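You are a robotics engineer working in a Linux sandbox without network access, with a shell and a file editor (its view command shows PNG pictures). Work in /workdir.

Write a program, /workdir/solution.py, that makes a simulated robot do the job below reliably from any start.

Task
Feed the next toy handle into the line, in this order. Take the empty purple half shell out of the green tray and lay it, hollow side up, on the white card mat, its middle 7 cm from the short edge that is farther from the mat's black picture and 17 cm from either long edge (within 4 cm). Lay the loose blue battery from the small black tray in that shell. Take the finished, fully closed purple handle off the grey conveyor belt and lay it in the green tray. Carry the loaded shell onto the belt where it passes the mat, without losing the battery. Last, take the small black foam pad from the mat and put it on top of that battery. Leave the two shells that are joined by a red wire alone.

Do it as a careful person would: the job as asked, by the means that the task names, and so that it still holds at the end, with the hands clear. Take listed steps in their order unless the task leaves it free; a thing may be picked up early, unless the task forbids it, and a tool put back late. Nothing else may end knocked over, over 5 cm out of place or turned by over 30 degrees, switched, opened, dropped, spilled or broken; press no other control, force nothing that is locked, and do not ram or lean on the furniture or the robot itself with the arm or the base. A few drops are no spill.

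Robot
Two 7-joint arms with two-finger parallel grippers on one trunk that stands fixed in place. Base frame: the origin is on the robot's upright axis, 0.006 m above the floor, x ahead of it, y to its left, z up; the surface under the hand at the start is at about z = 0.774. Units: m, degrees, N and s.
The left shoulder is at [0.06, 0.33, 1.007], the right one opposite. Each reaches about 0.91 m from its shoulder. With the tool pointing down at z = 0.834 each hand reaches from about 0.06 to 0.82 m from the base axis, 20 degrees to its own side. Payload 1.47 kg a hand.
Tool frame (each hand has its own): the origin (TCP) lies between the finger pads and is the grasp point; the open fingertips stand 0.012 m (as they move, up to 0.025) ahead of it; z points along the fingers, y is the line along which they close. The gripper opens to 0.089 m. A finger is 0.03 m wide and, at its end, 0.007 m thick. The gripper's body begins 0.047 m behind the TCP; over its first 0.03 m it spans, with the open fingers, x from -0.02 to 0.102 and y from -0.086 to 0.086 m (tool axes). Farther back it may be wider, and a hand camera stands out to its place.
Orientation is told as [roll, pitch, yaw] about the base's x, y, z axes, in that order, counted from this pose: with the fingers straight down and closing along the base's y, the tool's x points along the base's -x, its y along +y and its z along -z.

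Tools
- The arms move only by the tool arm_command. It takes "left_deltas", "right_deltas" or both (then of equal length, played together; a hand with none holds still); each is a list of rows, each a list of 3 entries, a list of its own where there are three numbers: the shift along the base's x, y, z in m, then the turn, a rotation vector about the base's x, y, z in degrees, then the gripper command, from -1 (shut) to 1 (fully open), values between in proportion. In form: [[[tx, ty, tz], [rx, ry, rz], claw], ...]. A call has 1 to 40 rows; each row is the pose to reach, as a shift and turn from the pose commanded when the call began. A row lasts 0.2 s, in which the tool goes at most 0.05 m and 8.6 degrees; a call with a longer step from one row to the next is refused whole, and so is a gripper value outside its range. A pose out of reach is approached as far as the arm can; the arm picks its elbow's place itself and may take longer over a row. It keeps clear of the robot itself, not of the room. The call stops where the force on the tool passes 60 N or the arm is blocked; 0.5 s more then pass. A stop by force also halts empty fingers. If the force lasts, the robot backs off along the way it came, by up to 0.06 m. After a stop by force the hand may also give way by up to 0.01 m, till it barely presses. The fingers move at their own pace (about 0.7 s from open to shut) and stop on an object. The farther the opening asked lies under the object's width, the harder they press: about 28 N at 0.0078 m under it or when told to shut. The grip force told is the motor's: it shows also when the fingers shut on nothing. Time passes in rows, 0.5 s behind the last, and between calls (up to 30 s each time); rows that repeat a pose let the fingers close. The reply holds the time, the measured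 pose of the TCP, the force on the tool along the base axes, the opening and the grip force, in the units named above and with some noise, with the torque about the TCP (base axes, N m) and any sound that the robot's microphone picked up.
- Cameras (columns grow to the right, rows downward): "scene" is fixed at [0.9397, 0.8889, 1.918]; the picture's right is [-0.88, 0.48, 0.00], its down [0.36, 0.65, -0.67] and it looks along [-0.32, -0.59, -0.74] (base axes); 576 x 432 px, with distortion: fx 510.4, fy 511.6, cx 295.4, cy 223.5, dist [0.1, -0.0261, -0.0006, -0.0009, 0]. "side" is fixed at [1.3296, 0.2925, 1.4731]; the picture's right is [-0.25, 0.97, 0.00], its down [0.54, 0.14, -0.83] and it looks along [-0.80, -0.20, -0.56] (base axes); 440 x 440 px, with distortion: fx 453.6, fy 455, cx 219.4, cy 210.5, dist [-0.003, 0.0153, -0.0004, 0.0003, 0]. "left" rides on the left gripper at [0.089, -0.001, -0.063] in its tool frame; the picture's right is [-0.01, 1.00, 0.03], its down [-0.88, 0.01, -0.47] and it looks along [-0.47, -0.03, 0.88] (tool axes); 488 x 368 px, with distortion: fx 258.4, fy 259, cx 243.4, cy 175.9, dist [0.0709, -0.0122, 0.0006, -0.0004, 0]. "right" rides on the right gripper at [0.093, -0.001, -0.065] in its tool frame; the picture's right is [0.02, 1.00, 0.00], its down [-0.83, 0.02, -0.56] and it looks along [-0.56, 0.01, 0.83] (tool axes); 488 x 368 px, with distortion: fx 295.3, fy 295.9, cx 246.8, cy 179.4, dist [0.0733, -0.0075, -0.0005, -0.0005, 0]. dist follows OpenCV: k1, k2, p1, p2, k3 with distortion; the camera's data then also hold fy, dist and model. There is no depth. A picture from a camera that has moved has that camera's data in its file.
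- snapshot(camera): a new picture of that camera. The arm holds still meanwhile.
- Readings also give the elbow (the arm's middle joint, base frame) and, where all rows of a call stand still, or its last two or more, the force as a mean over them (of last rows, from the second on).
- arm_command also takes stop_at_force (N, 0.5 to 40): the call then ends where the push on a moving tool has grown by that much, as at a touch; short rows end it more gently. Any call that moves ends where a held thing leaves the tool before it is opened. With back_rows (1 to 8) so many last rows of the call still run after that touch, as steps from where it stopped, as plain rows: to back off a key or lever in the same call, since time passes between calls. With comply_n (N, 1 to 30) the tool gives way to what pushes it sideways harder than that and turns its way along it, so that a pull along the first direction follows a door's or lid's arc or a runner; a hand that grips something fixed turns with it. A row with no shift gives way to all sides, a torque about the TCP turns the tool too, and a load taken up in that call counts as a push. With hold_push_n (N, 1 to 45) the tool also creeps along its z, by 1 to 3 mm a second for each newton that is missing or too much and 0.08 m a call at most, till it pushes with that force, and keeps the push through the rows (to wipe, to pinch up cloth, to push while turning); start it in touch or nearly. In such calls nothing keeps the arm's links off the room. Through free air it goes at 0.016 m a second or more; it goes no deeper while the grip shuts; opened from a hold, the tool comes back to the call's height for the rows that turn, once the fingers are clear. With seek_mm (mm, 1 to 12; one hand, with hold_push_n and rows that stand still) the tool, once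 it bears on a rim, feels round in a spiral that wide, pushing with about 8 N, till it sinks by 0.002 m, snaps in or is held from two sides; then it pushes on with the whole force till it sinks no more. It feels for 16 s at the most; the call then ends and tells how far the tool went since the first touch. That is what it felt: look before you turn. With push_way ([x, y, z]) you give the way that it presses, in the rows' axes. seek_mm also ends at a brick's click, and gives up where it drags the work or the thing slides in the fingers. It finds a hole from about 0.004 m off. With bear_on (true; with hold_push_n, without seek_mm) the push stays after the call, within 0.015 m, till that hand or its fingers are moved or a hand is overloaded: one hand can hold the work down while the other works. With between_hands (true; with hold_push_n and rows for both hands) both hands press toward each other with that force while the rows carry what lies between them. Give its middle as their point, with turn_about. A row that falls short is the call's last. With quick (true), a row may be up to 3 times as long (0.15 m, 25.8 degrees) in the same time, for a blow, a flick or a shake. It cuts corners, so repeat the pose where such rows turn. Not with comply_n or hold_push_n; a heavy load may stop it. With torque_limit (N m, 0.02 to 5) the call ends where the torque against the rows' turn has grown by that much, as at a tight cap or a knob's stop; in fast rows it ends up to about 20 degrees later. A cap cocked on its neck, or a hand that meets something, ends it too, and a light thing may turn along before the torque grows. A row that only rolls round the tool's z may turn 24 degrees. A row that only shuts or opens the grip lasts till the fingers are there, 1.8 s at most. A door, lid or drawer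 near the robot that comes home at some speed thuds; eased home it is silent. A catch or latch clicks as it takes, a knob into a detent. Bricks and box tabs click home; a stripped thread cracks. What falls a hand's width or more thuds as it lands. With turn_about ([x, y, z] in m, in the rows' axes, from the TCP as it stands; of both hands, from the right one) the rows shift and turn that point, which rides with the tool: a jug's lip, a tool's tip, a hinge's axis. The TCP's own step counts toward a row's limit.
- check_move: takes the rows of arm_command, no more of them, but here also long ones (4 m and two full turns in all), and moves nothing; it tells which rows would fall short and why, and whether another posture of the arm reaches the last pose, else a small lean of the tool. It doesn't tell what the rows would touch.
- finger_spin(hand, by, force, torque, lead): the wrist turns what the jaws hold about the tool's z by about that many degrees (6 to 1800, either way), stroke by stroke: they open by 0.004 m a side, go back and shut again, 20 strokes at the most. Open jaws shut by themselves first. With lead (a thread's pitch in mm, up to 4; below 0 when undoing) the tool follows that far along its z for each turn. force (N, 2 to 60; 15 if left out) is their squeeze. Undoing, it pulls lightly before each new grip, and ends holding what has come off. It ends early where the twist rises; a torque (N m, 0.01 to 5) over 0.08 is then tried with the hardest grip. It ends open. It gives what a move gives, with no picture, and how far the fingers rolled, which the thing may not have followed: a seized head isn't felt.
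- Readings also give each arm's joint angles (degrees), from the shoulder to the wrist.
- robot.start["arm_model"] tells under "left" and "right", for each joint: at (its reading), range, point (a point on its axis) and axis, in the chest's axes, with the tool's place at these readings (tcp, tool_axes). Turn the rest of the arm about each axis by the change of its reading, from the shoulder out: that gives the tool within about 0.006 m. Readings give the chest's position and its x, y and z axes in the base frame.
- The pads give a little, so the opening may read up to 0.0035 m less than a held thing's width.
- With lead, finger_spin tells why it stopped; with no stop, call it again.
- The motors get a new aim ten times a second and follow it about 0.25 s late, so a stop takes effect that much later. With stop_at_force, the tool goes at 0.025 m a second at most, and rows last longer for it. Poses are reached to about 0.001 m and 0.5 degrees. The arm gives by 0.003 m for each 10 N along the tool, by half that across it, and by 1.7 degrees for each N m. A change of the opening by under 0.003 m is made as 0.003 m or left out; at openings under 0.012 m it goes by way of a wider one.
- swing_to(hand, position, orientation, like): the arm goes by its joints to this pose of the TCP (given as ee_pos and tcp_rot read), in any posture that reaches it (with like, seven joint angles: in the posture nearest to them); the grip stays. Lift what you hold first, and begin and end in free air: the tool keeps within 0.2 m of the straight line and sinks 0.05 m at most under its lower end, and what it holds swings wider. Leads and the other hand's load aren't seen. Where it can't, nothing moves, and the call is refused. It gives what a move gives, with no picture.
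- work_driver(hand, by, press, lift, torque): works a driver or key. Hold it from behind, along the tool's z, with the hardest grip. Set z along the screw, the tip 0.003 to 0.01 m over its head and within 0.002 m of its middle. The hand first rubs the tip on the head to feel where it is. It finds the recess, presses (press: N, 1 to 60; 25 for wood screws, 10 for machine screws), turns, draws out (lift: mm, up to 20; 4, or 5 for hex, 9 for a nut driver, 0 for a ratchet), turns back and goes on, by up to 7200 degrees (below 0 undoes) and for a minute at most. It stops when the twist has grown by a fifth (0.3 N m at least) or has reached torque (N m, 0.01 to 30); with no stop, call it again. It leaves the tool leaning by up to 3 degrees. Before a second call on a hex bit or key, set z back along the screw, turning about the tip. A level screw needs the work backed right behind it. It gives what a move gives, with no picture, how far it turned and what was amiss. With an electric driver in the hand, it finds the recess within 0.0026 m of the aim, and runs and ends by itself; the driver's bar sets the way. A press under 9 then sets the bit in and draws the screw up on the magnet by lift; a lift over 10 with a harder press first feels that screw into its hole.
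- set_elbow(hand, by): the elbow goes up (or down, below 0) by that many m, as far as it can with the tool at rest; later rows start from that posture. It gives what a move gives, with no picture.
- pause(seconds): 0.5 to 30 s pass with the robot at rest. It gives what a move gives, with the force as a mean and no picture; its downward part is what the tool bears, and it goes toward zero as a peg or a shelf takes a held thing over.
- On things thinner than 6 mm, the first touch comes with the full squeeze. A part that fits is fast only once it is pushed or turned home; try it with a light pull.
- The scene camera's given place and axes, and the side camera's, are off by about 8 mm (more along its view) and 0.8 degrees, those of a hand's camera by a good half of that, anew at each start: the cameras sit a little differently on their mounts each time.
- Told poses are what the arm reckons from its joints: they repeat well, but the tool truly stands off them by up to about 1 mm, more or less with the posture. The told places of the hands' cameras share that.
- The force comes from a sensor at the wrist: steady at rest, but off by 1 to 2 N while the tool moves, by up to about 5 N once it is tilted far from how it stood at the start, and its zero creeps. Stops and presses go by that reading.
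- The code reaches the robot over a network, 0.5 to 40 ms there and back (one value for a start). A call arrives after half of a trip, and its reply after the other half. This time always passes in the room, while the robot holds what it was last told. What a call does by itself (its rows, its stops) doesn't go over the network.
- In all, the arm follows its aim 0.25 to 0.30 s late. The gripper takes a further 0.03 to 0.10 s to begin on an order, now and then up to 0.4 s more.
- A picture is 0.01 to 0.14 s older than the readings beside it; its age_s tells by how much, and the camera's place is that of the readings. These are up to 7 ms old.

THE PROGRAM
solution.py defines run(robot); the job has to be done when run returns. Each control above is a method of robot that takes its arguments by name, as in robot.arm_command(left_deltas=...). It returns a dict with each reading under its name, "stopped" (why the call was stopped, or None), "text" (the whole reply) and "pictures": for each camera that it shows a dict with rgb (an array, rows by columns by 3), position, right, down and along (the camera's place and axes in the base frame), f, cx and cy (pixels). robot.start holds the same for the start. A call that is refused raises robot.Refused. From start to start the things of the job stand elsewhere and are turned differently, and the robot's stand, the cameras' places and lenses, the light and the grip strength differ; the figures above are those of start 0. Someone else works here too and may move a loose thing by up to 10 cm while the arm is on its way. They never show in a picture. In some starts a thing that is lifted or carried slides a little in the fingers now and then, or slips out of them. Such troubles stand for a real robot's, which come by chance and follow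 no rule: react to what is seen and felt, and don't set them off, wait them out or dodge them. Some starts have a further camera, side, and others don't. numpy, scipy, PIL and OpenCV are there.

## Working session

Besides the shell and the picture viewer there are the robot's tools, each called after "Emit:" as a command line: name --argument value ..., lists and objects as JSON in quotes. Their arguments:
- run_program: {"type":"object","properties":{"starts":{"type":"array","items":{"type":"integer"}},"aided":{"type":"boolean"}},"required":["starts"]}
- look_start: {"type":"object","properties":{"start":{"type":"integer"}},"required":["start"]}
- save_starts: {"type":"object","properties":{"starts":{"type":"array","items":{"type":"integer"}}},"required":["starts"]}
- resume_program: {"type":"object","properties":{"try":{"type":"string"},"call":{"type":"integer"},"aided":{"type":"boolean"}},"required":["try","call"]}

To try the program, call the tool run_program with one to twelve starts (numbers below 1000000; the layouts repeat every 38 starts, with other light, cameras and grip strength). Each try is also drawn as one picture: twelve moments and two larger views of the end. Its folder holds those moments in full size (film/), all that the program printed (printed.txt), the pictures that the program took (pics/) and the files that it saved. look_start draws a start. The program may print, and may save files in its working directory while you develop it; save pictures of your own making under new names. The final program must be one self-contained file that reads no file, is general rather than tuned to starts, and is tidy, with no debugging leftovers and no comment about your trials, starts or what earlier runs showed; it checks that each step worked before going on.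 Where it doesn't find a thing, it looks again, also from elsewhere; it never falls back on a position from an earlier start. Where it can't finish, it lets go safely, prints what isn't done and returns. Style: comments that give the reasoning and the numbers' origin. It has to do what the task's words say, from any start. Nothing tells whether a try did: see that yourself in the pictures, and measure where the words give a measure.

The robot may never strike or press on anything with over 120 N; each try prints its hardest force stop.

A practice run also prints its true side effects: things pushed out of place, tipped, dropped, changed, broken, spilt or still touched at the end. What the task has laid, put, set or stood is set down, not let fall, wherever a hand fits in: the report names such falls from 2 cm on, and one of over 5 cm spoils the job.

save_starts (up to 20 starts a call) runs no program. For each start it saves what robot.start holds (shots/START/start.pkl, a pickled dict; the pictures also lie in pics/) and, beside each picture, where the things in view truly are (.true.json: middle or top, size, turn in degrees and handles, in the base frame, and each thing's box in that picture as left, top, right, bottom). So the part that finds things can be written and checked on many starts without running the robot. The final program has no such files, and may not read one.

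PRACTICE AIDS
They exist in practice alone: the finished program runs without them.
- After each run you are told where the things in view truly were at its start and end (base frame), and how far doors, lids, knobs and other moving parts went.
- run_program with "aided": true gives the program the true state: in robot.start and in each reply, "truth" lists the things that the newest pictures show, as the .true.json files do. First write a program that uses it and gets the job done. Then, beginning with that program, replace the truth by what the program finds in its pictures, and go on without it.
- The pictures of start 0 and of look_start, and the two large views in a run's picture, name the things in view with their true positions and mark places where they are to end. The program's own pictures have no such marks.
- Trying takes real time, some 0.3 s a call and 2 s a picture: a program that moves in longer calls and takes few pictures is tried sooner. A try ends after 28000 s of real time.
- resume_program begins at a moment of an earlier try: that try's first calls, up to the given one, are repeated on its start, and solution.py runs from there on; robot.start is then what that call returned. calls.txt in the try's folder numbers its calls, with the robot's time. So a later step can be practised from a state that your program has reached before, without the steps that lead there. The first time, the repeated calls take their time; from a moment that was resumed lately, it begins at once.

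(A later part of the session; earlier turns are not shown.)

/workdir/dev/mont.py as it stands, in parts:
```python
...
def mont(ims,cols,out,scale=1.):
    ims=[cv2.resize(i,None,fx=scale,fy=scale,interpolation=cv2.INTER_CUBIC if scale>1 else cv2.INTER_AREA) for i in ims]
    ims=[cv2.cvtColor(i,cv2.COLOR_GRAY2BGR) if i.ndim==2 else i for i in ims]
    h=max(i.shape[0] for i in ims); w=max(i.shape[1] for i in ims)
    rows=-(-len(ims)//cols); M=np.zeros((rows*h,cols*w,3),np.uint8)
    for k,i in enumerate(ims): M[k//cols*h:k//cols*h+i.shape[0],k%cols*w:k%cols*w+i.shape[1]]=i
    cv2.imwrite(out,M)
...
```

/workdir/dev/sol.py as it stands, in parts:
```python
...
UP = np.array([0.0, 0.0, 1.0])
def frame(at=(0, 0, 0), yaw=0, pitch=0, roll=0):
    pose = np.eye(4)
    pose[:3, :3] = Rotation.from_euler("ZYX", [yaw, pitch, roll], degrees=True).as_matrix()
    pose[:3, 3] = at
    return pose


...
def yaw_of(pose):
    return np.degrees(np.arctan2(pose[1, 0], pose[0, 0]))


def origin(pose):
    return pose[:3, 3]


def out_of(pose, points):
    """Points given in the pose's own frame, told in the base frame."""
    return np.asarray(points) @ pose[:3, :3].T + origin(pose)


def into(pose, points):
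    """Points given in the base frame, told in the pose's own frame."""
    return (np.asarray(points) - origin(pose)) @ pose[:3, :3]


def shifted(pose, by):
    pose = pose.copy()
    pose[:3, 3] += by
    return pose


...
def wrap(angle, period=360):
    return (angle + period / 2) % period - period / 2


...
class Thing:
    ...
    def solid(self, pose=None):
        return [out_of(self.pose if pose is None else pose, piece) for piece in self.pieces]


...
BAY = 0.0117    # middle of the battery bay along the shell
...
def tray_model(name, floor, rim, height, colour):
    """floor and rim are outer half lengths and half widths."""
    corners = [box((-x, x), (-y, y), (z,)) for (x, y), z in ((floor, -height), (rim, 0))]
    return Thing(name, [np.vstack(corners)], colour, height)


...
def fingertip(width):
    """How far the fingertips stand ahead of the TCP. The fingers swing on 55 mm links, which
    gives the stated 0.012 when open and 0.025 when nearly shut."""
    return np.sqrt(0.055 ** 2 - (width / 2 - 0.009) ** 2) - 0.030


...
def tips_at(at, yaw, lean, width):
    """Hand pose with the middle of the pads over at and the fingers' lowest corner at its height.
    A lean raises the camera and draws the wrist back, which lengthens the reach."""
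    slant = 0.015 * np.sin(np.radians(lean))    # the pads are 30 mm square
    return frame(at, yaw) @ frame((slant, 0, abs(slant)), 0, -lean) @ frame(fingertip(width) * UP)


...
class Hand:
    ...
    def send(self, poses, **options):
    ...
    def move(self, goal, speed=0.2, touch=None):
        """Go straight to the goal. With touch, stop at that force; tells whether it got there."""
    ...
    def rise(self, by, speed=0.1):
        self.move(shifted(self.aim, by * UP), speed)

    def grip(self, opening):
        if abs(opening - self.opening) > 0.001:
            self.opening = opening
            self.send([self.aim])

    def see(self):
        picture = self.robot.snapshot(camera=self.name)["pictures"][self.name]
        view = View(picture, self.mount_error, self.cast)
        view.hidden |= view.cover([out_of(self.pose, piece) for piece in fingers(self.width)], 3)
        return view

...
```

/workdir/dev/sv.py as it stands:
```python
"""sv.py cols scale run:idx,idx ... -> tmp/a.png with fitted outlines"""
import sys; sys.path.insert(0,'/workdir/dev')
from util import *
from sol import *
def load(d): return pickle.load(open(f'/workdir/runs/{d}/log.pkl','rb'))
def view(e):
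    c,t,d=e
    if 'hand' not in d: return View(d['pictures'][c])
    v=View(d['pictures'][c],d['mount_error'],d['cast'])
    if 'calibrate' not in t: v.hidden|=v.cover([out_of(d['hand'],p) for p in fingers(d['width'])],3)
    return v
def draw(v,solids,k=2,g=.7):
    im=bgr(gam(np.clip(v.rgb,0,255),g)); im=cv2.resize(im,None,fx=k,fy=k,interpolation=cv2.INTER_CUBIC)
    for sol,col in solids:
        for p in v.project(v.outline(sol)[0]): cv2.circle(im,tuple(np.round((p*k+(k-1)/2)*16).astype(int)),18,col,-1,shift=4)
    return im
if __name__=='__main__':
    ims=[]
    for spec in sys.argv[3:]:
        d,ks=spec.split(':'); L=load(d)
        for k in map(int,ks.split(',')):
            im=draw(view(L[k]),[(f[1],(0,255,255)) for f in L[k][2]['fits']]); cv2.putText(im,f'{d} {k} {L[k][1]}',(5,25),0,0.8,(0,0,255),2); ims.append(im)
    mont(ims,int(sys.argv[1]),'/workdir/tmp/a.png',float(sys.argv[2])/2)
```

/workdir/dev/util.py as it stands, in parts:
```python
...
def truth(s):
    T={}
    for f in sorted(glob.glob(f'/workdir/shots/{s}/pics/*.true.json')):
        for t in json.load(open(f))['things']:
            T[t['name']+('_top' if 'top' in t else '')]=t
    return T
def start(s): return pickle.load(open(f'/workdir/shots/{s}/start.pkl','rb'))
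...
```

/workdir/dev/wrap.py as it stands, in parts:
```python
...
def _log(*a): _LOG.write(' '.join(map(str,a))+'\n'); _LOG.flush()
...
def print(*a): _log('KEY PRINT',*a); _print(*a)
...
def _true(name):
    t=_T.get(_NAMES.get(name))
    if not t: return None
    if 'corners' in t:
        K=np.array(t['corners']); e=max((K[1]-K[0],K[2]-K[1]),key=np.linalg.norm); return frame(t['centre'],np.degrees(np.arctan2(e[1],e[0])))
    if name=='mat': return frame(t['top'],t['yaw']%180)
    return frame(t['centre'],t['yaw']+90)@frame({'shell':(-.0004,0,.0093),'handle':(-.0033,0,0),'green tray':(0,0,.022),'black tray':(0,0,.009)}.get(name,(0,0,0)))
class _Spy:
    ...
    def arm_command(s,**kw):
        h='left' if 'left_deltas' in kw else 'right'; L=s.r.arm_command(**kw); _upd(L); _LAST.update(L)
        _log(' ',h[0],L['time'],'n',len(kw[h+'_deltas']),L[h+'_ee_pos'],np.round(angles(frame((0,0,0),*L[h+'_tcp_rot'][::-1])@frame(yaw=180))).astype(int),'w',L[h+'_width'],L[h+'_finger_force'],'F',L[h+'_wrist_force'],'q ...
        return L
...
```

View /workdir/tmp/a.png

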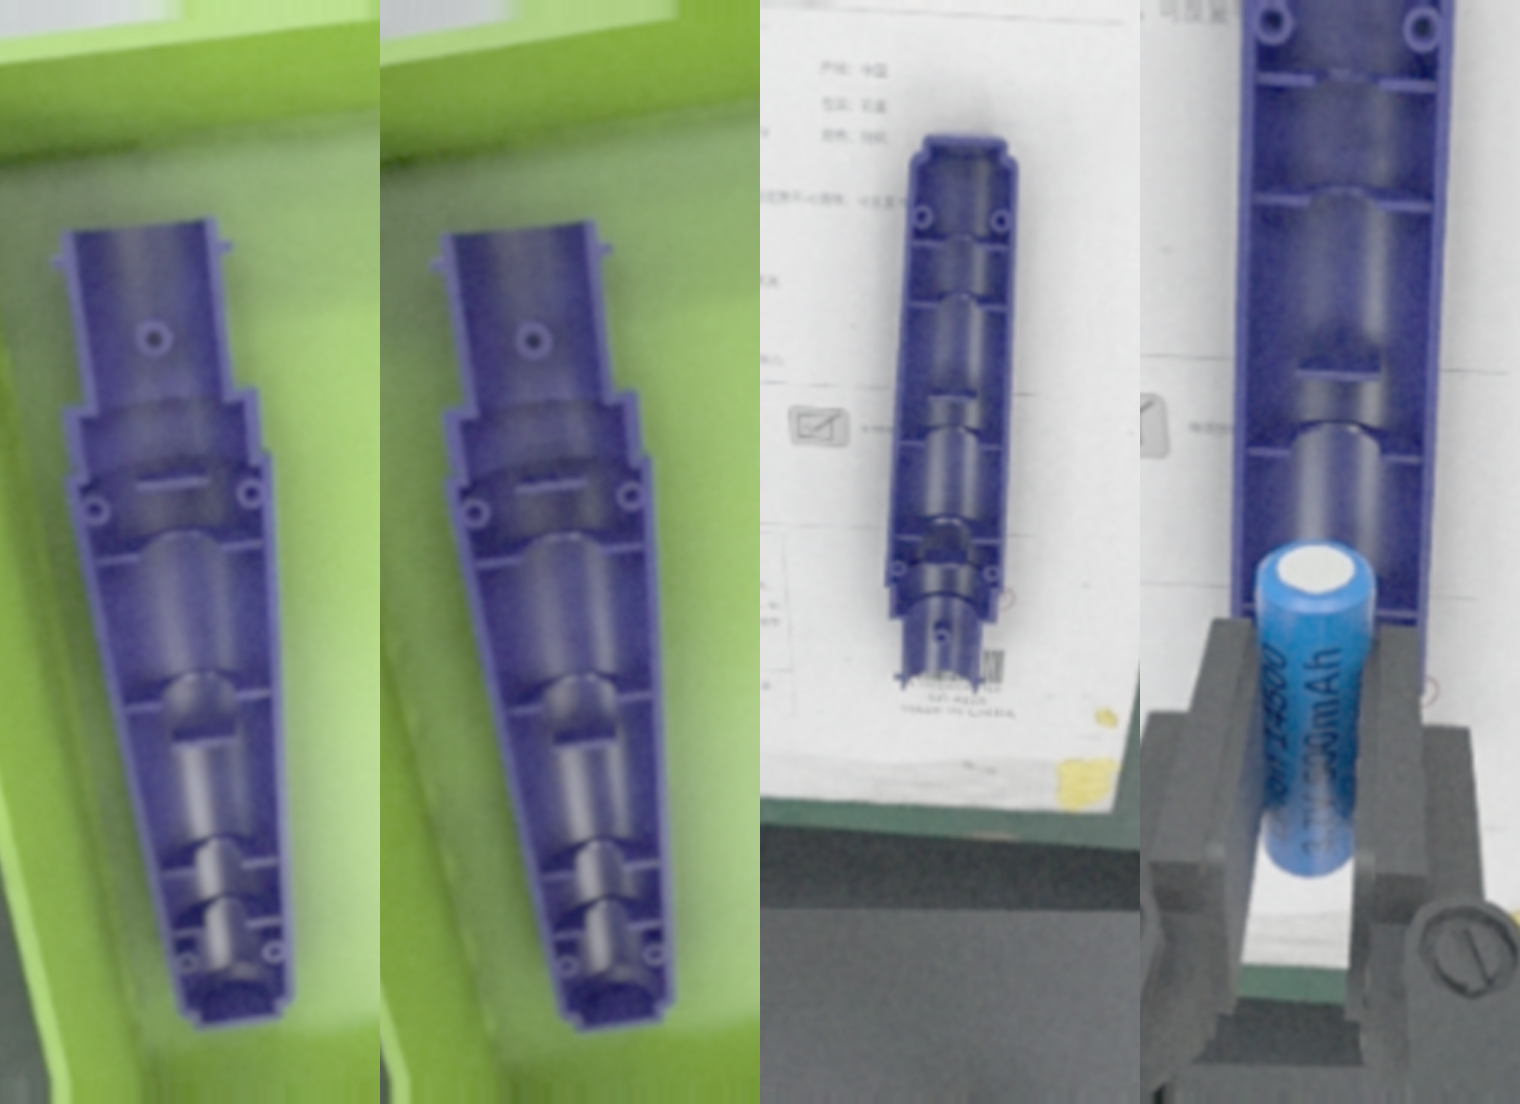

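```bash
cd /workdir; sed -i "s/'t','pictures','stopped'/'t','pictures','stop'/" dev/wrap.py; sed -n 151,185p runs/012_start26/log.txt | sed 's/KEY stops so.*//' | cut -c1-250; grep -n "fit shell" runs/012_start26/log.txt | head -8; grep -n "" runs/012_start26/calls.txt | sed -n 84,104p | cut -c1-100; python3 - <<'EOF'
import sys; sys.path.insert(0,'dev')
from sv import *
o=[]
for s in range(38):
    T=truth(s)
    if 'small parts tray' not in T: continue
    d=T['small parts tray']; b=T['spare battery']; P=frame(d['centre'],d['yaw']+90)
    o.append('%d:(%d %d %d)'%(s,*np.round(into(P,b['centre'])[:2]*1e3),wrap(b['yaw']-d['yaw'],180)))
print(*o); print(d)
EOF
```

```text
snap 22 left battery_to_shell/place_on/find/find/look
    in hand battery [  0.4  -1.1 -20.3] 180
    search shell 0.73 [0.446 0.058] 0.66 [0.468 0.215] 0.34 [0.349 0.177]
    fit shell q 0.82 [0.4454 0.0567 0.7905] [176.5  -2.5   0.1] err [ 1.1 -0.7  0.2] 0.5
  l 161.8 n 4 [0.4852, 0.0576, 0.9567] [-4  0  0] w 0.014 28.2 F [0.0, 0.5, -0.2] q [ 45   7 -13 110   2  63  28]   
snap 23 left battery_to_shell/place_on/find/find/look
    in hand battery [ -0.2  -0.6 -20.7] 180
    search shell 0.64 [0.457 0.165] 0.57 [0.445 0.057] 0.30 [0.318 0.075]
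    fit shell q 0.91 [0.4531 0.1662 0.7902] [-2.1 -2.6  0.1] err [   1.  -110.4   -0.1] -178.1
  l 163.5 n 5 [0.5506, 0.0585, 1.0654] [0 0 0] w 0.014 28.4 F [0.0, 0.1, -0.1] q [ 44  17 -19  80   6  83  26]   
snap 24 left battery_to_shell/place_on/find/find/wide_views/look
    in hand battery [  0.3  -0.4 -19.4] 180
    search shell 0.79 [0.465 0.213] 0.61 [0.45  0.056] 0.33 [0.364 0.067]
  l 165.1 n 5 [0.4886, 0.0594, 0.9566] [0 0 0] w 0.014 27.6 F [-0.1, 0.4, -0.1] q [ 48   8 -16 110   2  62  30]   
snap 25 left battery_to_shell/place_on/find/find/look
    in hand battery [  0.3  -0.3 -19.6] 180
    search shell 0.63 [0.457 0.165] 0.58 [0.446 0.056] 0.30 [0.341 0.064]
    fit shell q 0.91 [0.4536 0.1664 0.7902] [-2.1 -2.5  0.1] err [   0.5 -110.7   -0.1] -178.1
  l 166.5 n 4 [0.4931, 0.1693, 0.9568] [-2  0  0] w 0.014 28.2 F [-0.3, 0.4, -0.1] q [ 41  -1 -21 120   0  61  19]   
snap 26 left battery_to_shell/place_on/find/find/look
    in hand battery [ -0.2  -1.2 -18.8] 180
    search shell 0.71 [0.446 0.058] 0.66 [0.472 0.215] 0.33 [0.345 0.178]
    fit shell q 0.82 [0.4457 0.0562 0.7905] [176.5  -2.5  -0.1] err [ 0.7 -0.2  0.2] 0.5
  l 167.9 n 4 [0.485, 0.0573, 0.9572] [-3  0  0] w 0.014 27.5 F [0.4, 0.4, -0.5] q [ 46   7 -14 110   2  62  28]   
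snap 27 left battery_to_shell/place_on/find/find/look
    in hand battery [  0.9  -0.1 -19.2] 180
    search shell 0.64 [0.457 0.165] 0.57 [0.446 0.056] 0.30 [0.337 0.067]
    fit shell q 0.92 [0.4531 0.1664 0.7902] [-2.1 -2.6  0. ] err [   1.  -110.6   -0.1] -178.1
  l 169.3 n 4 [0.4026, 0.0647, 0.9564] [-10   0   0] w 0.014 27.9 F [0.1, 0.2, -0.4] q [ 48  -6 -10 126  -1  60  29]   
snap 28 left battery_to_shell/place_on/find/find/look
    in hand battery [  0.4  -0.6 -19.4] 180
    search shell 0.58 [0.446 0.056] 0.42 [0.457 0.165] 0.36 [0.263 0.097]
    fit shell q 0.97 [0.4462 0.057  0.7905] [176.3  -2.5  -0. ] err [ 0.2 -1.   0.2] 0.3
  l 170.8 n 4 [0.4859, 0.0577, 0.957] [-4  0  0] w 0.014 27.8 F [0.1, 0.3, -0.2] q [ 45   7 -13 110   2  62  27]   
snap 29 left battery_to_shell/place_on/find/find/look
57:    fit shell q 0.90 [ 0.2437 -0.3148  0.7905] [75.6 -2.5 -0. ] err [-0.9  2.  -0.8] -0.4
66:    fit shell q 0.90 [ 0.246  -0.3144  0.7904] [76.2 -2.5 -0.1] err [ 0.  -0.1 -0.9] 0.2
76:    fit shell q 0.95 [ 0.2599 -0.3163  0.7904] [68.6 -2.4  0.1] err [ 0.1 -0.  -0.9] -0.4
82:    fit shell q 0.90 [ 0.26   -0.3161  0.7903] [68.5 -2.4  0.1] err [ 0.3 -0.1 -1. ] -0.5
92:    fit shell q 0.93 [ 0.2655 -0.3179  0.7904] [65.5 -2.4  0.1] err [ 0.7 -0.4 -0.9] 0.5
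98:    fit shell q 0.91 [ 0.2648 -0.3183  0.7905] [65.4 -2.4  0.1] err [ 0.1  0.1 -0.8] 0.4
114:    fit shell q 0.94 [0.4453 0.0569 0.7906] [176.2  -2.4  -0. ] err [ 1.2 -0.8  0.3] 0.2
143:    fit shell q 1.00 [0.4535 0.0562 0.7896] [176.2  -2.5   0.2] err [-7.1 -0.7 -0.7] 0.2
84:84 136.3 s snapshot
85:85 138.3 s arm_command
86:86 138.3 s snapshot
87:87 140.2 s arm_command
88:88 140.2 s snapshot
89:89 141.4 s arm_command
90:90 141.4 s snapshot
91:91 143.0 s arm_command
92:92 144.4 s arm_command
93:93 146.4 s arm_command
94:94 147.3 s arm_command
95:95 148.4 s arm_command
96:96 149.4 s arm_command
97:97 150.7 s arm_command
98:98 151.9 s arm_command
99:99 153.7 s arm_command
100:100 155.4 s arm_command
101:101 156.4 s arm_command
102:102 156.4 s snapshot
103:103 157.6 s arm_command
104:104 159.0 s arm_command
2:(-16 6 -33) 3:(-14 6 14) 5:(-22 -3 17) 9:(-32 0 15) 14:(-16 11 -5) 18:(-18 -1 3) 24:(-22 8 -13) 32:(-16 4 31) 33:(-13 3 18)
{'name': 'small parts tray', 'centre': [0.42, -0.044, 0.798], 'size': [0.064, 0.127, 0.018], 'yaw': -94.0, 'tilt': 0, 'foot_top_z': [0.789, 0.807], 'box': [196, 216, 234, 255]}
```

```bash
cd /workdir; grep -n "held up" -B6 runs/012_start26/log.txt | sed 's/KEY stops so.*//' | cut -c1-300; python3 - <<'EOF'
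import sys; sys.path.insert(0,'dev')
from sv import *
M=load('012_start26')
for k in (19,21,24): print(M[k][2]['T']['small parts tray'])
print(M[19][2]['T']['spare battery'])
v=view(M[19]); d=tray_model("black tray", (0.055, 0.023), (0.0635, 0.032), 0.016, black)
a=draw(v,[(d.solid(M[19][2]['poses']['black tray']),(0,255,255))],3,.45)[:900,300:1000]
b=draw(view(M[21]),[],6,.45)[700:1600,350:1050]
mont([a,b],2,'tmp/a.png',1.0)
EOF
```

```text
263-    fit shell q 0.39 [0.1229 0.3269 0.7907] [-7.5 -2.4 -0.1] err [ 341.6 -247.7    0.4] 176.5
264-    fit shell q 0.97 [0.1261 0.3265 0.816 ] [-11.1 -12.2   0.4] err [ 338.4 -247.5   25.7] 172.9
265-  l 198.7 n 6 [0.4211, 0.3125, 1.0476] [0 0 0] w 0.014 28.0 F [-0.2, 0.2, -0.4] q [ 29 -25 -22 126  -9  77  12]   
266-  l 201.6 n 11 [0.2799, 0.6501, 1.0472] [0 0 0] w 0.014 28.1 F [0.1, 0.0, -0.5] q [ 18 -38 -55 120 -30  85 -28]   
267-  r 206.4 n 21 [0.1715, 0.126, 0.9839] [135 -12   0] w 0.0888 0.0 F [0.1, -0.3, 0.3] q [ 68  -4   4 121  13  59 -70]   
268-  r 208.0 n 6 [0.1497, 0.2817, 0.9705] [163 -15   0] w 0.0888 0.0 F [0.2, -0.2, 0.1] q [ 72  29   7  79  12  72 -89]   KEY right hand out of reach, approached as far as the arm canrow 5 (row 5: the arm would meet the other arm; short by 0.038 m and 7.0 degrees) 
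269:KEY PRINT Trying again: the right arm was held up
{'name': 'small parts tray', 'centre': [0.449, -0.075, 0.781], 'size': [0.064, 0.127, 0.018], 'yaw': -91.0, 'tilt': 0, 'foot_top_z': [0.772, 0.79]}
{'name': 'small parts tray', 'centre': [0.449, -0.067, 0.781], 'size': [0.064, 0.127, 0.018], 'yaw': -92.0, 'tilt': 0, 'foot_top_z': [0.772, 0.79]}
{'name': 'small parts tray', 'centre': [0.449, -0.067, 0.781], 'size': [0.064, 0.127, 0.018], 'yaw': -92.0, 'tilt': 0, 'foot_top_z': [0.772, 0.79]}
{'name': 'spare battery', 'centre': [0.426, -0.058, 0.781], 'size': [0.014, 0.051, 0.014], 'yaw': 91.0, 'tilt': 0, 'foot_top_z': [0.774, 0.788]}
```

View /workdir/tmp/a.png

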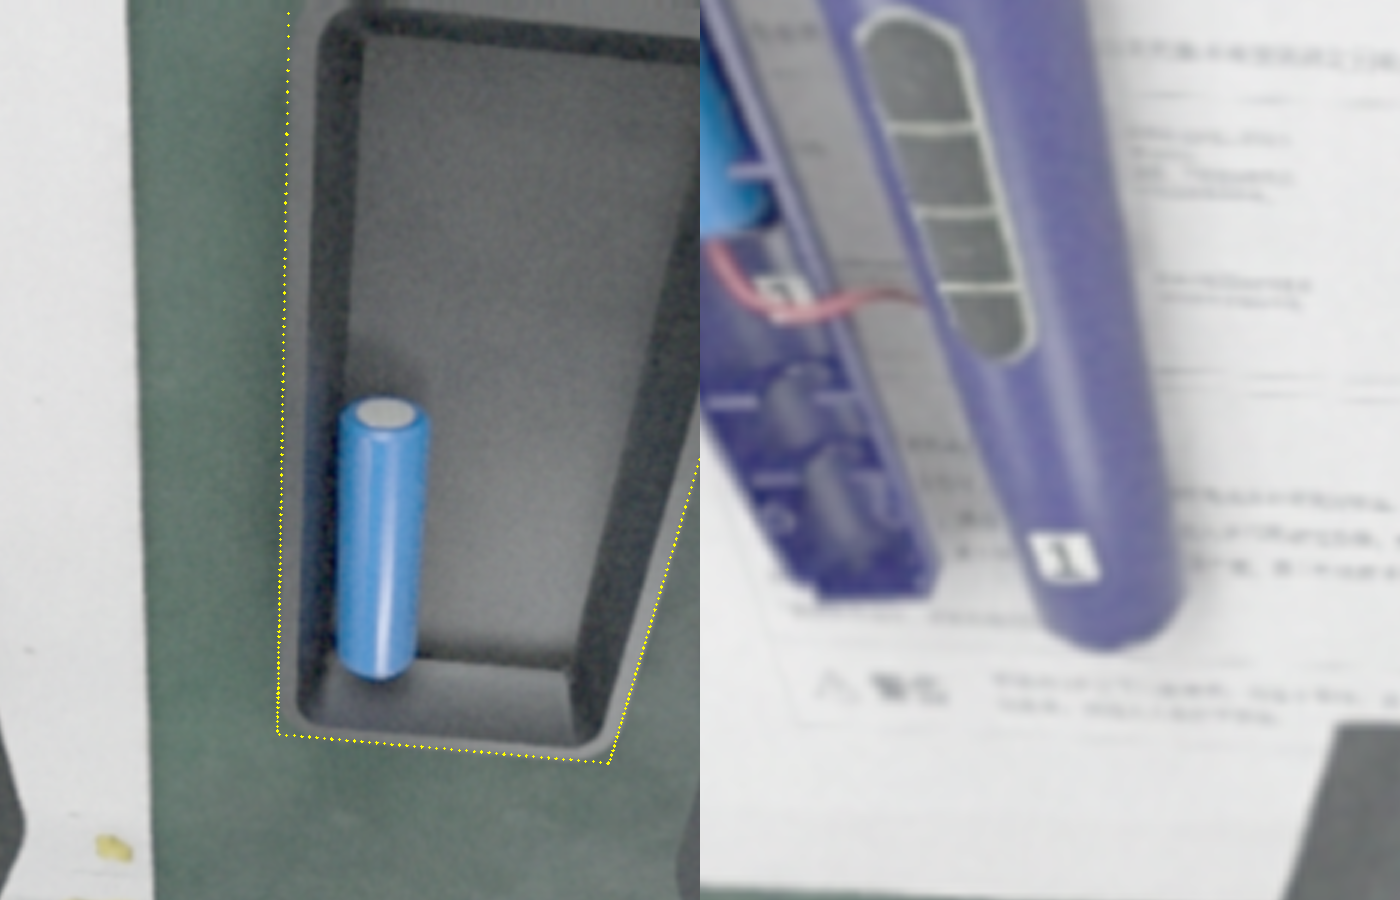

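```bash
cd /workdir; cat > dev/x1.py <<'EOF'
def _run(robot):
    robot.start={**robot.pause(seconds=0.5)}
    if robot.start['left_ee_pos'][1]<0.3:
        h=Hand(robot,'left'); z0=.774
        def show(tag):
            h.see(); t=_T['spare battery']; d=_T['small parts tray']; _log('KEY',tag,t['centre'],t['yaw'],t['tilt'],'dish',d['centre'],d['yaw'],d['tilt'],'tip',np.round(out_of(h.pose,(0,0,-fingertip(0))),4),_LAST['left_wrist_force'])
        h.grip(0); show('start')
        P=tips_at((.4265,-.075+.019,z0+.014),0,0,0)
        h.move(shifted(P,.006*UP),.05); h.move(shifted(P,-.003*UP),.006,2); show('touch')
        for k in range(5):
            h.move(shifted(h.aim,(0,-.004,0)),0.01); show('roll')
        h.rise(0.01,0.02); show('up'); robot.pause(seconds=2); show('up')
    else:
        h=Hand(robot,'right'); z0=.787
        def show(tag):
            h.see(); t=_T['spare back shell']; _log('KEY',tag,t['centre'],t['yaw'],t['tilt'],t['foot_top_z'],'tray',_T['shell tray']['centre'],'w',h.width,h.squeeze,_LAST['right_wrist_force'])
        show('start')
        for lean,side in ((20,-1),(-15,1),(15,-1),(-15,1)):
            S=_true('shell'); G=frame((*origin(S)[:2],z0),yaw_of(S))
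            P=G@tips_at((BAY,side*.0164,.0133),0,lean,.002)
            h.move(shifted(P,.03*UP)); h.grip(.010); h.move(shifted(P,.008*UP),.05); h.move(P,.01,3); show('dip %d'%lean)
            h.grip(0); show('pinch')
            h.move(shifted(h.aim,(0,side*(.05 if side<0 else .025),0.001)),0.025,8); show('drag')
            h.grip(.01); show('open'); h.rise(.04,.04); show('up')
EOF
dev/mk wrap x1; grep -n "" runs/012_start2/calls.txt | sed -n 36,46p | cut -c1-100
```

```text
987 dev/sol.py
36:36 60.2 s arm_command
37:37 61.8 s arm_command
38:38 61.8 s snapshot
39:39 63.0 s arm_command
40:40 63.1 s snapshot
41:41 64.7 s arm_command
42:42 64.7 s snapshot
43:43 66.2 s arm_command
44:44 67.2 s arm_command
45:45 67.2 s snapshot
46:46 68.8 s arm_command
```

Emit:
resume_program --try "012_start26" --call 89 --aided true

```text
start 26: the program ran to its end; ended at 159 s after 21 calls; force stops 0; side effects: none; picture: runs/013_start26/film.png
truly, at the start (base frame, m): spare back shell middle [0.246, -0.314, 0.782], turned -14.0 degrees; card mat top [0.46, 0.245, 0.774], turned -94.0 degrees; spare battery middle [0.426, -0.058, 0.781], turned 91.0 degrees; finished handle number eleven middle [0.807, 0.067, 0.788], turned -75.0 degrees; shell tray top [0.299, -0.342, 0.774], turned -14.0 degrees; conveyor belt top [0.78, 0.168, 0.771], turned -96.0 degrees; foam pad middle [0.513, 0.334, 0.779]; toy handle number one plus button middle [0.451, 0.171, 0.795], slid to -0.0 (shut 0.0, open 0.001); toy handle number one minus button middle [0.438, 0.171, 0.795], slid to -0.0 (shut 0.0, open 0.001); toy handle number one mode button middle [0.465, 0.17, 0.796], slid to -0.0 (shut 0.0, open 0.001); toy handle number one power button middle [0.48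, 0.17, 0.797], slid to -0.0 (shut 0.0, open 0.001); front shell middle [0.458, 0.17, 0.785], turned -91.0 degrees; battery lead middle [0.436, 0.193, 0.784]; battery middle [0.477, 0.215, 0.785], turned -87.0 degrees; toy handle number one middle [0.465, 0.214, 0.781], turned -87.0 degrees; wire tool rest middle [0.463, -0.156, 0.799], turned -95.0 degrees
truly, at the end (base frame, m): spare back shell middle [0.446, 0.056, 0.781], turned 86.0 degrees; card mat top [0.46, 0.245, 0.774], turned -94.0 degrees; spare battery middle [0.426, -0.059, 0.781], turned 91.0 degrees; finished handle number eleven middle [0.807, 0.067, 0.788], turned -75.0 degrees; shell tray top [0.299, -0.342, 0.774], turned -14.0 degrees; conveyor belt top [0.78, 0.168, 0.771], turned -96.0 degrees; foam pad middle [0.513, 0.334, 0.779]; small parts tray middle [0.449, -0.075, 0.781], turned -91.0 degrees; wire tool rest middle [0.463, -0.156, 0.799], turned -95.0 degrees; crumpled wad of tape middle [0.328, 0.001, 0.775], turned -134.0 degrees; crumpled wad of tape middle [0.292, 0.008, 0.774], turned -21.0 degrees; main switch middle [0.401, -0.649, 0.845], turned to 45.0 degrees (shut -45.0, open 45.0); direction switch middle [0.406, -0.599, 0.845], turned to -30.0 degrees (shut -30.0, open 30.0); front shell middle [0.458, 0.17, 0.785], turned -91.0 degrees; emergency stop knob middle [0.452, -0.649, 0.855], slid to 0.0 (shut 0.0, open 0.008); speed dial middle [0.411, -0.549, 0.845], turned to 0.0 degrees (shut -90.0, open 90.0)
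truly, parts that move: toy handle number one plus button slides from 0 (shut) to 1 (open) mm: -0 at the start, -0 to -0 on the way, -0 at the end; toy handle number one minus button slides from 0 (shut) to 1 (open) mm: -0 at the start, -0 to -0 on the way, -0 at the end; toy handle number one mode button slides from 0 (shut) to 1 (open) mm: -0 at the start, -0 to -0 on the way, -0 at the end; toy handle number one power button slides from 0 (shut) to 1 (open) mm: -0 at the start, -0 to -0 on the way, -0 at the end; start button slides from 0 (shut) to 4 (open) mm: -0 at the start, -0 to -0 on the way, -0 at the end; stop button slides from 0 (shut) to 4 (open) mm: -0 at the start, -0 to -0 on the way, -0 at the end; reset button slides from 0 (shut) to 4 (open) mm: -0 at the start, -0 to -0 on the way, -0 at the end; speed dial turns from -90 (shut) to 90 (open) degrees: 0 at the start, 0 to 0 on the way, 0 at the end
```

Emit:
resume_program --try "012_start2" --call 44 --aided true

```text
start 2: the program ran to its end; ended at 117 s after 52 calls; force stops 0; side effects: none; picture: runs/014_start2/film.png
truly, at the start (base frame, m): spare back shell middle [0.422, -0.211, 0.795], turned -87.0 degrees; card mat top [0.382, 0.271, 0.787], turned -86.0 degrees; spare battery middle [0.409, -0.038, 0.794], turned -117.0 degrees; finished handle number eleven middle [0.723, 0.138, 0.801], turned -46.0 degrees; shell tray top [0.411, -0.271, 0.787], turned -87.0 degrees; conveyor belt top [0.709, 0.237, 0.784], turned -88.0 degrees; foam pad middle [0.422, 0.365, 0.792]; wire tool rest middle [0.449, -0.123, 0.812], turned -83.0 degrees; toy handle number one power button middle [0.412, 0.199, 0.81], slid to -0.0 (shut 0.0, open 0.001); toy handle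 number one mode button middle [0.397, 0.197, 0.809], slid to -0.0 (shut 0.0, open 0.001); toy handle number one plus button middle [0.384, 0.195, 0.808], slid to -0.0 (shut 0.0, open 0.001); toy handle number one minus button middle [0.37, 0.194, 0.808], slid to -0.0 (shut 0.0, open 0.001); front shell middle [0.39, 0.196, 0.798], turned -83.0 degrees; battery middle [0.403, 0.243, 0.798], turned -79.0 degrees; small parts tray middle [0.426, -0.042, 0.794], turned -84.0 degrees; toy handle number one middle [0.391, 0.24, 0.794], turned -79.0 degrees
truly, at the end (base frame, m): spare back shell middle [0.42, -0.262, 0.795], turned -86.0 degrees; card mat top [0.382, 0.271, 0.787], turned -86.0 degrees; spare battery middle [0.409, -0.038, 0.794], turned -117.0 degrees; finished handle number eleven middle [0.723, 0.138, 0.801], turned -46.0 degrees; shell tray top [0.411, -0.271, 0.787], turned -87.0 degrees; conveyor belt top [0.709, 0.237, 0.784], turned -88.0 degrees; foam pad middle [0.422, 0.365, 0.792]; shell tray middle [0.411, -0.271, 0.808], turned -87.0 degrees; wire tool rest middle [0.449, -0.123, 0.812], turned -83.0 degrees; start button middle [0.436, -0.429, 0.853], slid to -0.0 (shut 0.0, open 0.004); small parts tray middle [0.426, -0.042, 0.794], turned -84.0 degrees; stop button middle [0.437, -0.469, 0.853], slid to -0.0 (shut 0.0, open 0.004); crumpled wad of tape middle [0.243, 0.537, 0.838], turned -16.0 degrees; round parts dish middle [0.368, 0.785, 0.843], turned -88.0 degrees; reset button middle [0.489, -0.502, 0.853], slid to -0.0 (shut 0.0, open 0.004); foam tray middle [0.376, 0.663, 0.811], turned -85.0 degrees
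truly, parts that move: toy handle number one power button slides from 0 (shut) to 1 (open) mm: -0 at the start, -0 to -0 on the way, -0 at the end; toy handle number one mode button slides from 0 (shut) to 1 (open) mm: -0 at the start, -0 to -0 on the way, -0 at the end; toy handle number one plus button slides from 0 (shut) to 1 (open) mm: -0 at the start, -0 to -0 on the way, -0 at the end; toy handle number one minus button slides from 0 (shut) to 1 (open) mm: -0 at the start, -0 to -0 on the way, -0 at the end; start button slides from 0 (shut) to 4 (open) mm: -0 at the start, -0 to -0 on the way, -0 at the end; stop button slides from 0 (shut) to 4 (open) mm: -0 at the start, -0 to -0 on the way, -0 at the end; main switch turns from -45 (shut) to 45 (open) degrees: 45 at the start, 45 to 45 on the way, 45 at the end; direction switch turns from -30 (shut) to 30 (open) degrees: -30 at the start, -30 to -30 on the way, -30 at the end
```

```bash
cd /workdir; dev/key 013 30; dev/key 014 30
```

```text
== 013_start26: 
4:KEY start [0.426, -0.058, 0.781] 91.0 0 dish [0.449, -0.075, 0.781] -91.0 0 tip [ 0.4265 -0.0568  0.8213] [-0.2, 0.2, -0.1]
8:KEY touch [0.426, -0.059, 0.781] 91.0 1 dish [0.449, -0.075, 0.781] -91.0 0 tip [ 0.426  -0.0568  0.7874] [-0.1, 0.1, 0.4]
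11:KEY roll [0.426, -0.059, 0.781] 91.0 0 dish [0.449, -0.075, 0.781] -91.0 0 tip [ 0.4259 -0.0599  0.7878] [-0.4, 0.7, 1.4]
14:KEY roll [0.426, -0.059, 0.781] 91.0 0 dish [0.449, -0.075, 0.781] -91.0 0 tip [ 0.4262 -0.064   0.7878] [0.0, 0.1, 0.0]
17:KEY roll [0.426, -0.059, 0.781] 91.0 0 dish [0.449, -0.075, 0.781] -91.0 0 tip [ 0.426  -0.0682  0.7875] [0.1, 0.4, 0.0]
20:KEY roll [0.426, -0.059, 0.781] 91.0 0 dish [0.449, -0.075, 0.781] -91.0 0 tip [ 0.4262 -0.0726  0.7876] [0.2, 0.5, 0.0]
23:KEY roll [0.426, -0.059, 0.781] 91.0 0 dish [0.449, -0.075, 0.781] -91.0 0 tip [ 0.426  -0.076   0.7878] [0.0, 0.5, 0.0]
26:KEY up [0.426, -0.059, 0.781] 91.0 0 dish [0.449, -0.075, 0.781] -91.0 0 tip [ 0.426  -0.076   0.7975] [-0.2, 0.0, -0.2]
28:KEY up [0.426, -0.059, 0.781] 91.0 0 dish [0.449, -0.075, 0.781] -91.0 0 tip [ 0.426  -0.076   0.7975] [-0.2, 0.0, -0.2]
== 014_start2: 
3:KEY start [0.422, -0.211, 0.795] -87.0 2 [0.781, 0.808] tray [0.411, -0.271, 0.808] w 0.0884 0.0 [0.4, 0.5, 0.1]
9:KEY dip 20 [0.422, -0.211, 0.795] -87.0 2 [0.781, 0.808] tray [0.411, -0.271, 0.808] w 0.01 0.0 [0.5, 0.5, 0.1]
12:KEY pinch [0.422, -0.212, 0.795] -84.0 3 [0.781, 0.808] tray [0.411, -0.271, 0.808] w 0.0022 20.6 [0.7, 0.6, 0.8]
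15:KEY drag [0.422, -0.262, 0.795] -85.0 3 [0.781, 0.808] tray [0.411, -0.271, 0.808] w 0.0022 20.9 [0.3, 0.7, 0.7]
18:KEY open [0.422, -0.262, 0.795] -85.0 2 [0.781, 0.808] tray [0.411, -0.271, 0.808] w 0.01 0.0 [0.5, 0.8, 0.0]
21:KEY up [0.422, -0.262, 0.795] -85.0 2 [0.781, 0.808] tray [0.411, -0.271, 0.808] w 0.01 0.0 [0.5, 0.6, 0.1]
26:KEY dip -15 [0.422, -0.262, 0.795] -85.0 2 [0.781, 0.808] tray [0.411, -0.271, 0.808] w 0.01 0.1 [0.4, -0.6, 0.7]
29:KEY pinch [0.422, -0.262, 0.795] -86.0 3 [0.781, 0.808] tray [0.411, -0.271, 0.808] w 0.0022 20.3 [0.6, -0.8, 1.8]
32:KEY drag [0.421, -0.236, 0.795] -86.0 5 [0.78, 0.809] tray [0.411, -0.271, 0.808] w 0.0022 20.8 [-0.1, -0.3, 1.4]
35:KEY open [0.421, -0.236, 0.795] -87.0 2 [0.781, 0.808] tray [0.411, -0.271, 0.808] w 0.01 0.3 [-0.1, -0.6, 0.7]
38:KEY up [0.421, -0.236, 0.795] -87.0 2 [0.781, 0.808] tray [0.411, -0.271, 0.808] w 0.01 0.1 [0.5, -0.5, 0.4]
43:KEY dip 15 [0.421, -0.236, 0.795] -87.0 2 [0.781, 0.808] tray [0.411, -0.271, 0.808] w 0.01 0.0 [0.5, 0.3, 0.4]
46:KEY pinch [0.42, -0.237, 0.795] -84.0 3 [0.781, 0.808] tray [0.411, -0.271, 0.808] w 0.0022 20.6 [0.6, 0.4, 0.7]
49:KEY drag [0.42, -0.287, 0.795] -84.0 4 [0.781, 0.809] tray [0.411, -0.271, 0.808] w 0.0022 20.0 [0.7, 0.4, 0.4]
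52:KEY open [0.42, -0.288, 0.795] -84.0 2 [0.781, 0.808] tray [0.411, -0.271, 0.808] w 0.01 0.2 [0.7, 0.4, 0.0]
55:KEY up [0.42, -0.288, 0.795] -84.0 2 [0.781, 0.808] tray [0.411, -0.271, 0.808] w 0.01 0.1 [0.8, 0.2, 0.0]
60:KEY dip -15 [0.42, -0.288, 0.795] -84.0 2 [0.781, 0.808] tray [0.411, -0.271, 0.808] w 0.01 0.1 [0.1, -0.5, 0.6]
63:KEY pinch [0.42, -0.288, 0.795] -85.0 3 [0.781, 0.808] tray [0.411, -0.271, 0.808] w 0.0022 20.2 [0.3, -0.8, 1.5]
66:KEY drag [0.42, -0.262, 0.795] -86.0 5 [0.78, 0.809] tray [0.411, -0.271, 0.808] w 0.0022 19.9 [0.0, -0.4, 1.1]
69:KEY open [0.42, -0.262, 0.795] -86.0 2 [0.781, 0.808] tray [0.411, -0.271, 0.808] w 0.01 0.0 [0.1, -0.5, 0.5]
72:KEY up [0.42, -0.262, 0.795] -86.0 2 [0.781, 0.808] tray [0.411, -0.271, 0.808] w 0.01 0.2 [-0.2, -0.5, 0.3]
```

```bash
cd /workdir; cat > dev/x1.py <<'EOF'
def _run(robot):
    robot.start={**robot.pause(seconds=0.5)}
    h=Hand(robot,'left'); z0=.774
    def show(tag):
        h.see(); t=_T['spare battery']; d=_T['small parts tray']; _log('KEY',tag,t['centre'],t['yaw'],t['tilt'],'dish',d['centre'],d['yaw'],d['tilt'],'tip',np.round(out_of(h.pose,(0,0,-fingertip(0))),4),_LAST['left_wrist_force'])
    h.grip(0); show('start')
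    for mode,sg in (('push',-1),('push',1),('deep',-1),('deep',1)):
        b=_T['spare battery']['centre']
        P=tips_at((b[0],b[1]-sg*.002,z0+.014),0,0,0)
        h.move(shifted(P,.006*UP),.05); h.move(shifted(P,-.003*UP),.006,2); show('touch')
        if mode=='push':
            h.send([shifted(h.aim,(0,sg*.002*k,0)) for k in range(10)],hold_push_n=3); show('push')
        else:
            h.rise(-.001); show('press')
            for k in range(5):
                h.move(shifted(h.aim,(0,sg*.004,0)),0.01); show('roll')
        h.rise(0.01,0.02); show('up'); robot.pause(seconds=2); show('up')
EOF
dev/mk wrap x1
```

```text
987 dev/sol.py
```

Emit:
resume_program --try "012_start26" --call 89 --aided true

```text
start 26: the program ran to its end; ended at 194 s after 60 calls; force stops 0; side effects: none; picture: runs/015_start26/film.png
truly, at the start (base frame, m): spare back shell middle [0.246, -0.314, 0.782], turned -14.0 degrees; card mat top [0.46, 0.245, 0.774], turned -94.0 degrees; spare battery middle [0.426, -0.058, 0.781], turned 91.0 degrees; finished handle number eleven middle [0.807, 0.067, 0.788], turned -75.0 degrees; shell tray top [0.299, -0.342, 0.774], turned -14.0 degrees; conveyor belt top [0.78, 0.168, 0.771], turned -96.0 degrees; foam pad middle [0.513, 0.334, 0.779]; toy handle number one plus button middle [0.451, 0.171, 0.795], slid to -0.0 (shut 0.0, open 0.001); toy handle number one minus button middle [0.438, 0.171, 0.795], slid to -0.0 (shut 0.0, open 0.001); toy handle number one mode button middle [0.465, 0.17, 0.796], slid to -0.0 (shut 0.0, open 0.001); toy handle number one power button middle [0.48, 0.17, 0.797], slid to -0.0 (shut 0.0, open 0.001); front shell middle [0.458, 0.17, 0.785], turned -91.0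 degrees; battery lead middle [0.436, 0.193, 0.784]; battery middle [0.477, 0.215, 0.785], turned -87.0 degrees; toy handle number one middle [0.465, 0.214, 0.781], turned -87.0 degrees; wire tool rest middle [0.463, -0.156, 0.799], turned -95.0 degrees
truly, at the end (base frame, m): spare back shell middle [0.446, 0.056, 0.781], turned 86.0 degrees; card mat top [0.46, 0.245, 0.774], turned -94.0 degrees; spare battery middle [0.424, -0.063, 0.781], turned 91.0 degrees; finished handle number eleven middle [0.807, 0.067, 0.788], turned -75.0 degrees; shell tray top [0.299, -0.342, 0.774], turned -14.0 degrees; conveyor belt top [0.78, 0.168, 0.771], turned -96.0 degrees; foam pad middle [0.513, 0.334, 0.779]; small parts tray middle [0.449, -0.074, 0.781], turned -91.0 degrees; wire tool rest middle [0.463, -0.156, 0.799], turned -95.0 degrees; crumpled wad of tape middle [0.328, 0.001, 0.775], turned -134.0 degrees; crumpled wad of tape middle [0.292, 0.008, 0.774], turned -21.0 degrees; main switch middle [0.401, -0.649, 0.845], turned to 45.0 degrees (shut -45.0, open 45.0); front shell middle [0.458, 0.17, 0.785], turned -91.0 degrees; direction switch middle [0.406, -0.599, 0.845], turned to -30.0 degrees (shut -30.0, open 30.0); emergency stop knob middle [0.452, -0.649, 0.855], slid to 0.0 (shut 0.0, open 0.008); speed dial middle [0.411, -0.549, 0.845], turned to 0.0 degrees (shut -90.0, open 90.0)
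truly, parts that move: toy handle number one plus button slides from 0 (shut) to 1 (open) mm: -0 at the start, -0 to -0 on the way, -0 at the end; toy handle number one minus button slides from 0 (shut) to 1 (open) mm: -0 at the start, -0 to -0 on the way, -0 at the end; toy handle number one mode button slides from 0 (shut) to 1 (open) mm: -0 at the start, -0 to -0 on the way, -0 at the end; toy handle number one power button slides from 0 (shut) to 1 (open) mm: -0 at the start, -0 to -0 on the way, -0 at the end; main switch turns from -45 (shut) to 45 (open) degrees: 45 at the start, 45 to 45 on the way, 45 at the end; direction switch turns from -30 (shut) to 30 (open) degrees: -30 at the start, -30 to -30 on the way, -30 at the end; emergency stop knob slides from 0 (shut) to 8 (open) mm: 0 at the start, 0 to 0 on the way, 0 at the end; speed dial turns from -90 (shut) to 90 (open) degrees: 0 at the start, 0 to 0 on the way, 0 at the end
```

```bash
cd /workdir; dev/key 015 40
```

```text
== 015_start26: 
4:KEY start [0.426, -0.058, 0.781] 91.0 0 dish [0.449, -0.075, 0.781] -91.0 0 tip [ 0.4265 -0.0568  0.8213] [-0.2, 0.2, 0.2]
8:KEY touch [0.426, -0.058, 0.781] 91.0 1 dish [0.449, -0.075, 0.781] -91.0 0 tip [ 0.4257 -0.0567  0.7874] [-0.1, 0.1, 0.5]
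11:KEY push [0.427, -0.076, 0.781] 91.0 4 dish [0.449, -0.075, 0.781] -91.0 0 tip [ 0.4264 -0.0748  0.7877] [0.4, 0.8, 3.2]
14:KEY up [0.426, -0.076, 0.781] 91.0 0 dish [0.449, -0.075, 0.781] -91.0 0 tip [ 0.4255 -0.0742  0.7961] [0.1, 0.2, 0.1]
16:KEY up [0.426, -0.076, 0.781] 91.0 0 dish [0.449, -0.075, 0.781] -91.0 0 tip [ 0.4255 -0.0742  0.7961] [0.1, 0.2, 0.1]
20:KEY touch [0.426, -0.076, 0.781] 91.0 0 dish [0.449, -0.075, 0.781] -91.0 0 tip [ 0.4266 -0.0779  0.7878] [-0.1, 0.3, 0.7]
23:KEY push [0.425, -0.061, 0.781] 91.0 30 dish [0.449, -0.075, 0.781] -91.0 0 tip [ 0.426  -0.0595  0.7876] [-0.4, -0.4, 2.6]
26:KEY up [0.425, -0.061, 0.781] 91.0 30 dish [0.449, -0.074, 0.781] -91.0 0 tip [ 0.4257 -0.0599  0.7968] [0.0, 0.4, -0.2]
28:KEY up [0.425, -0.061, 0.781] 91.0 30 dish [0.449, -0.074, 0.781] -91.0 0 tip [ 0.4257 -0.0599  0.7968] [0.0, 0.4, -0.2]
32:KEY touch [0.425, -0.061, 0.781] 91.0 30 dish [0.449, -0.075, 0.781] -91.0 0 tip [ 0.4245 -0.0589  0.7875] [0.0, 0.0, 0.2]
35:KEY press [0.425, -0.061, 0.781] 91.0 30 dish [0.449, -0.075, 0.781] -91.0 0 tip [ 0.4248 -0.0592  0.7874] [0.1, 0.2, 2.4]
38:KEY roll [0.425, -0.064, 0.781] 91.0 28 dish [0.449, -0.075, 0.781] -91.0 0 tip [ 0.4249 -0.0627  0.7875] [0.2, 0.8, 2.7]
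41:KEY roll [0.425, -0.068, 0.781] 91.0 28 dish [0.449, -0.075, 0.781] -91.0 0 tip [ 0.4252 -0.0661  0.7875] [0.1, 0.9, 2.9]
44:KEY roll [0.425, -0.072, 0.781] 91.0 27 dish [0.449, -0.075, 0.781] -91.0 0 tip [ 0.4249 -0.0705  0.7875] [-0.1, 1.0, 3.2]
47:KEY roll [0.425, -0.076, 0.781] 91.0 28 dish [0.449, -0.075, 0.781] -91.0 0 tip [ 0.4248 -0.0743  0.7875] [0.2, 0.9, 2.6]
50:KEY roll [0.425, -0.081, 0.781] 91.0 28 dish [0.449, -0.075, 0.781] -91.0 0 tip [ 0.4243 -0.0792  0.7875] [0.3, 0.9, 2.6]
53:KEY up [0.424, -0.08, 0.781] 91.0 30 dish [0.449, -0.075, 0.781] -91.0 0 tip [ 0.4245 -0.0786  0.7966] [0.0, 0.0, -0.2]
55:KEY up [0.424, -0.08, 0.781] 91.0 30 dish [0.449, -0.075, 0.781] -91.0 0 tip [ 0.4245 -0.0786  0.7966] [0.0, 0.0, -0.2]
59:KEY touch [0.424, -0.08, 0.781] 91.0 31 dish [0.449, -0.075, 0.781] -91.0 0 tip [ 0.4241 -0.0824  0.7875] [0.1, 0.2, 0.8]
62:KEY press [0.424, -0.081, 0.781] 91.0 30 dish [0.449, -0.075, 0.781] -91.0 0 tip [ 0.4242 -0.0825  0.7875] [0.0, 0.2, 2.7]
65:KEY roll [0.424, -0.077, 0.781] 91.0 38 dish [0.449, -0.075, 0.781] -91.0 0 tip [ 0.4242 -0.0778  0.7878] [0.0, -0.5, 2.6]
68:KEY roll [0.424, -0.075, 0.781] 91.0 57 dish [0.449, -0.075, 0.781] -91.0 0 tip [ 0.4244 -0.0735  0.7874] [-0.1, 0.3, 2.3]
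71:KEY roll [0.424, -0.072, 0.781] 91.0 60 dish [0.449, -0.074, 0.781] -91.0 0 tip [ 0.4241 -0.0704  0.7874] [0.2, -0.4, 2.6]
74:KEY roll [0.423, -0.068, 0.781] 91.0 60 dish [0.449, -0.074, 0.781] -91.0 0 tip [ 0.4237 -0.0663  0.7876] [0.3, -0.6, 2.6]
77:KEY roll [0.424, -0.064, 0.781] 91.0 60 dish [0.449, -0.074, 0.781] -91.0 0 tip [ 0.4245 -0.0622  0.7874] [-0.2, -0.4, 2.7]
80:KEY up [0.424, -0.063, 0.781] 91.0 60 dish [0.449, -0.074, 0.781] -91.0 0 tip [ 0.4238 -0.0623  0.7968] [0.0, 0.2, -0.1]
82:KEY up [0.424, -0.063, 0.781] 91.0 60 dish [0.449, -0.074, 0.781] -91.0 0 tip [ 0.4238 -0.0623  0.7968] [0.0, 0.2, -0.1]
```

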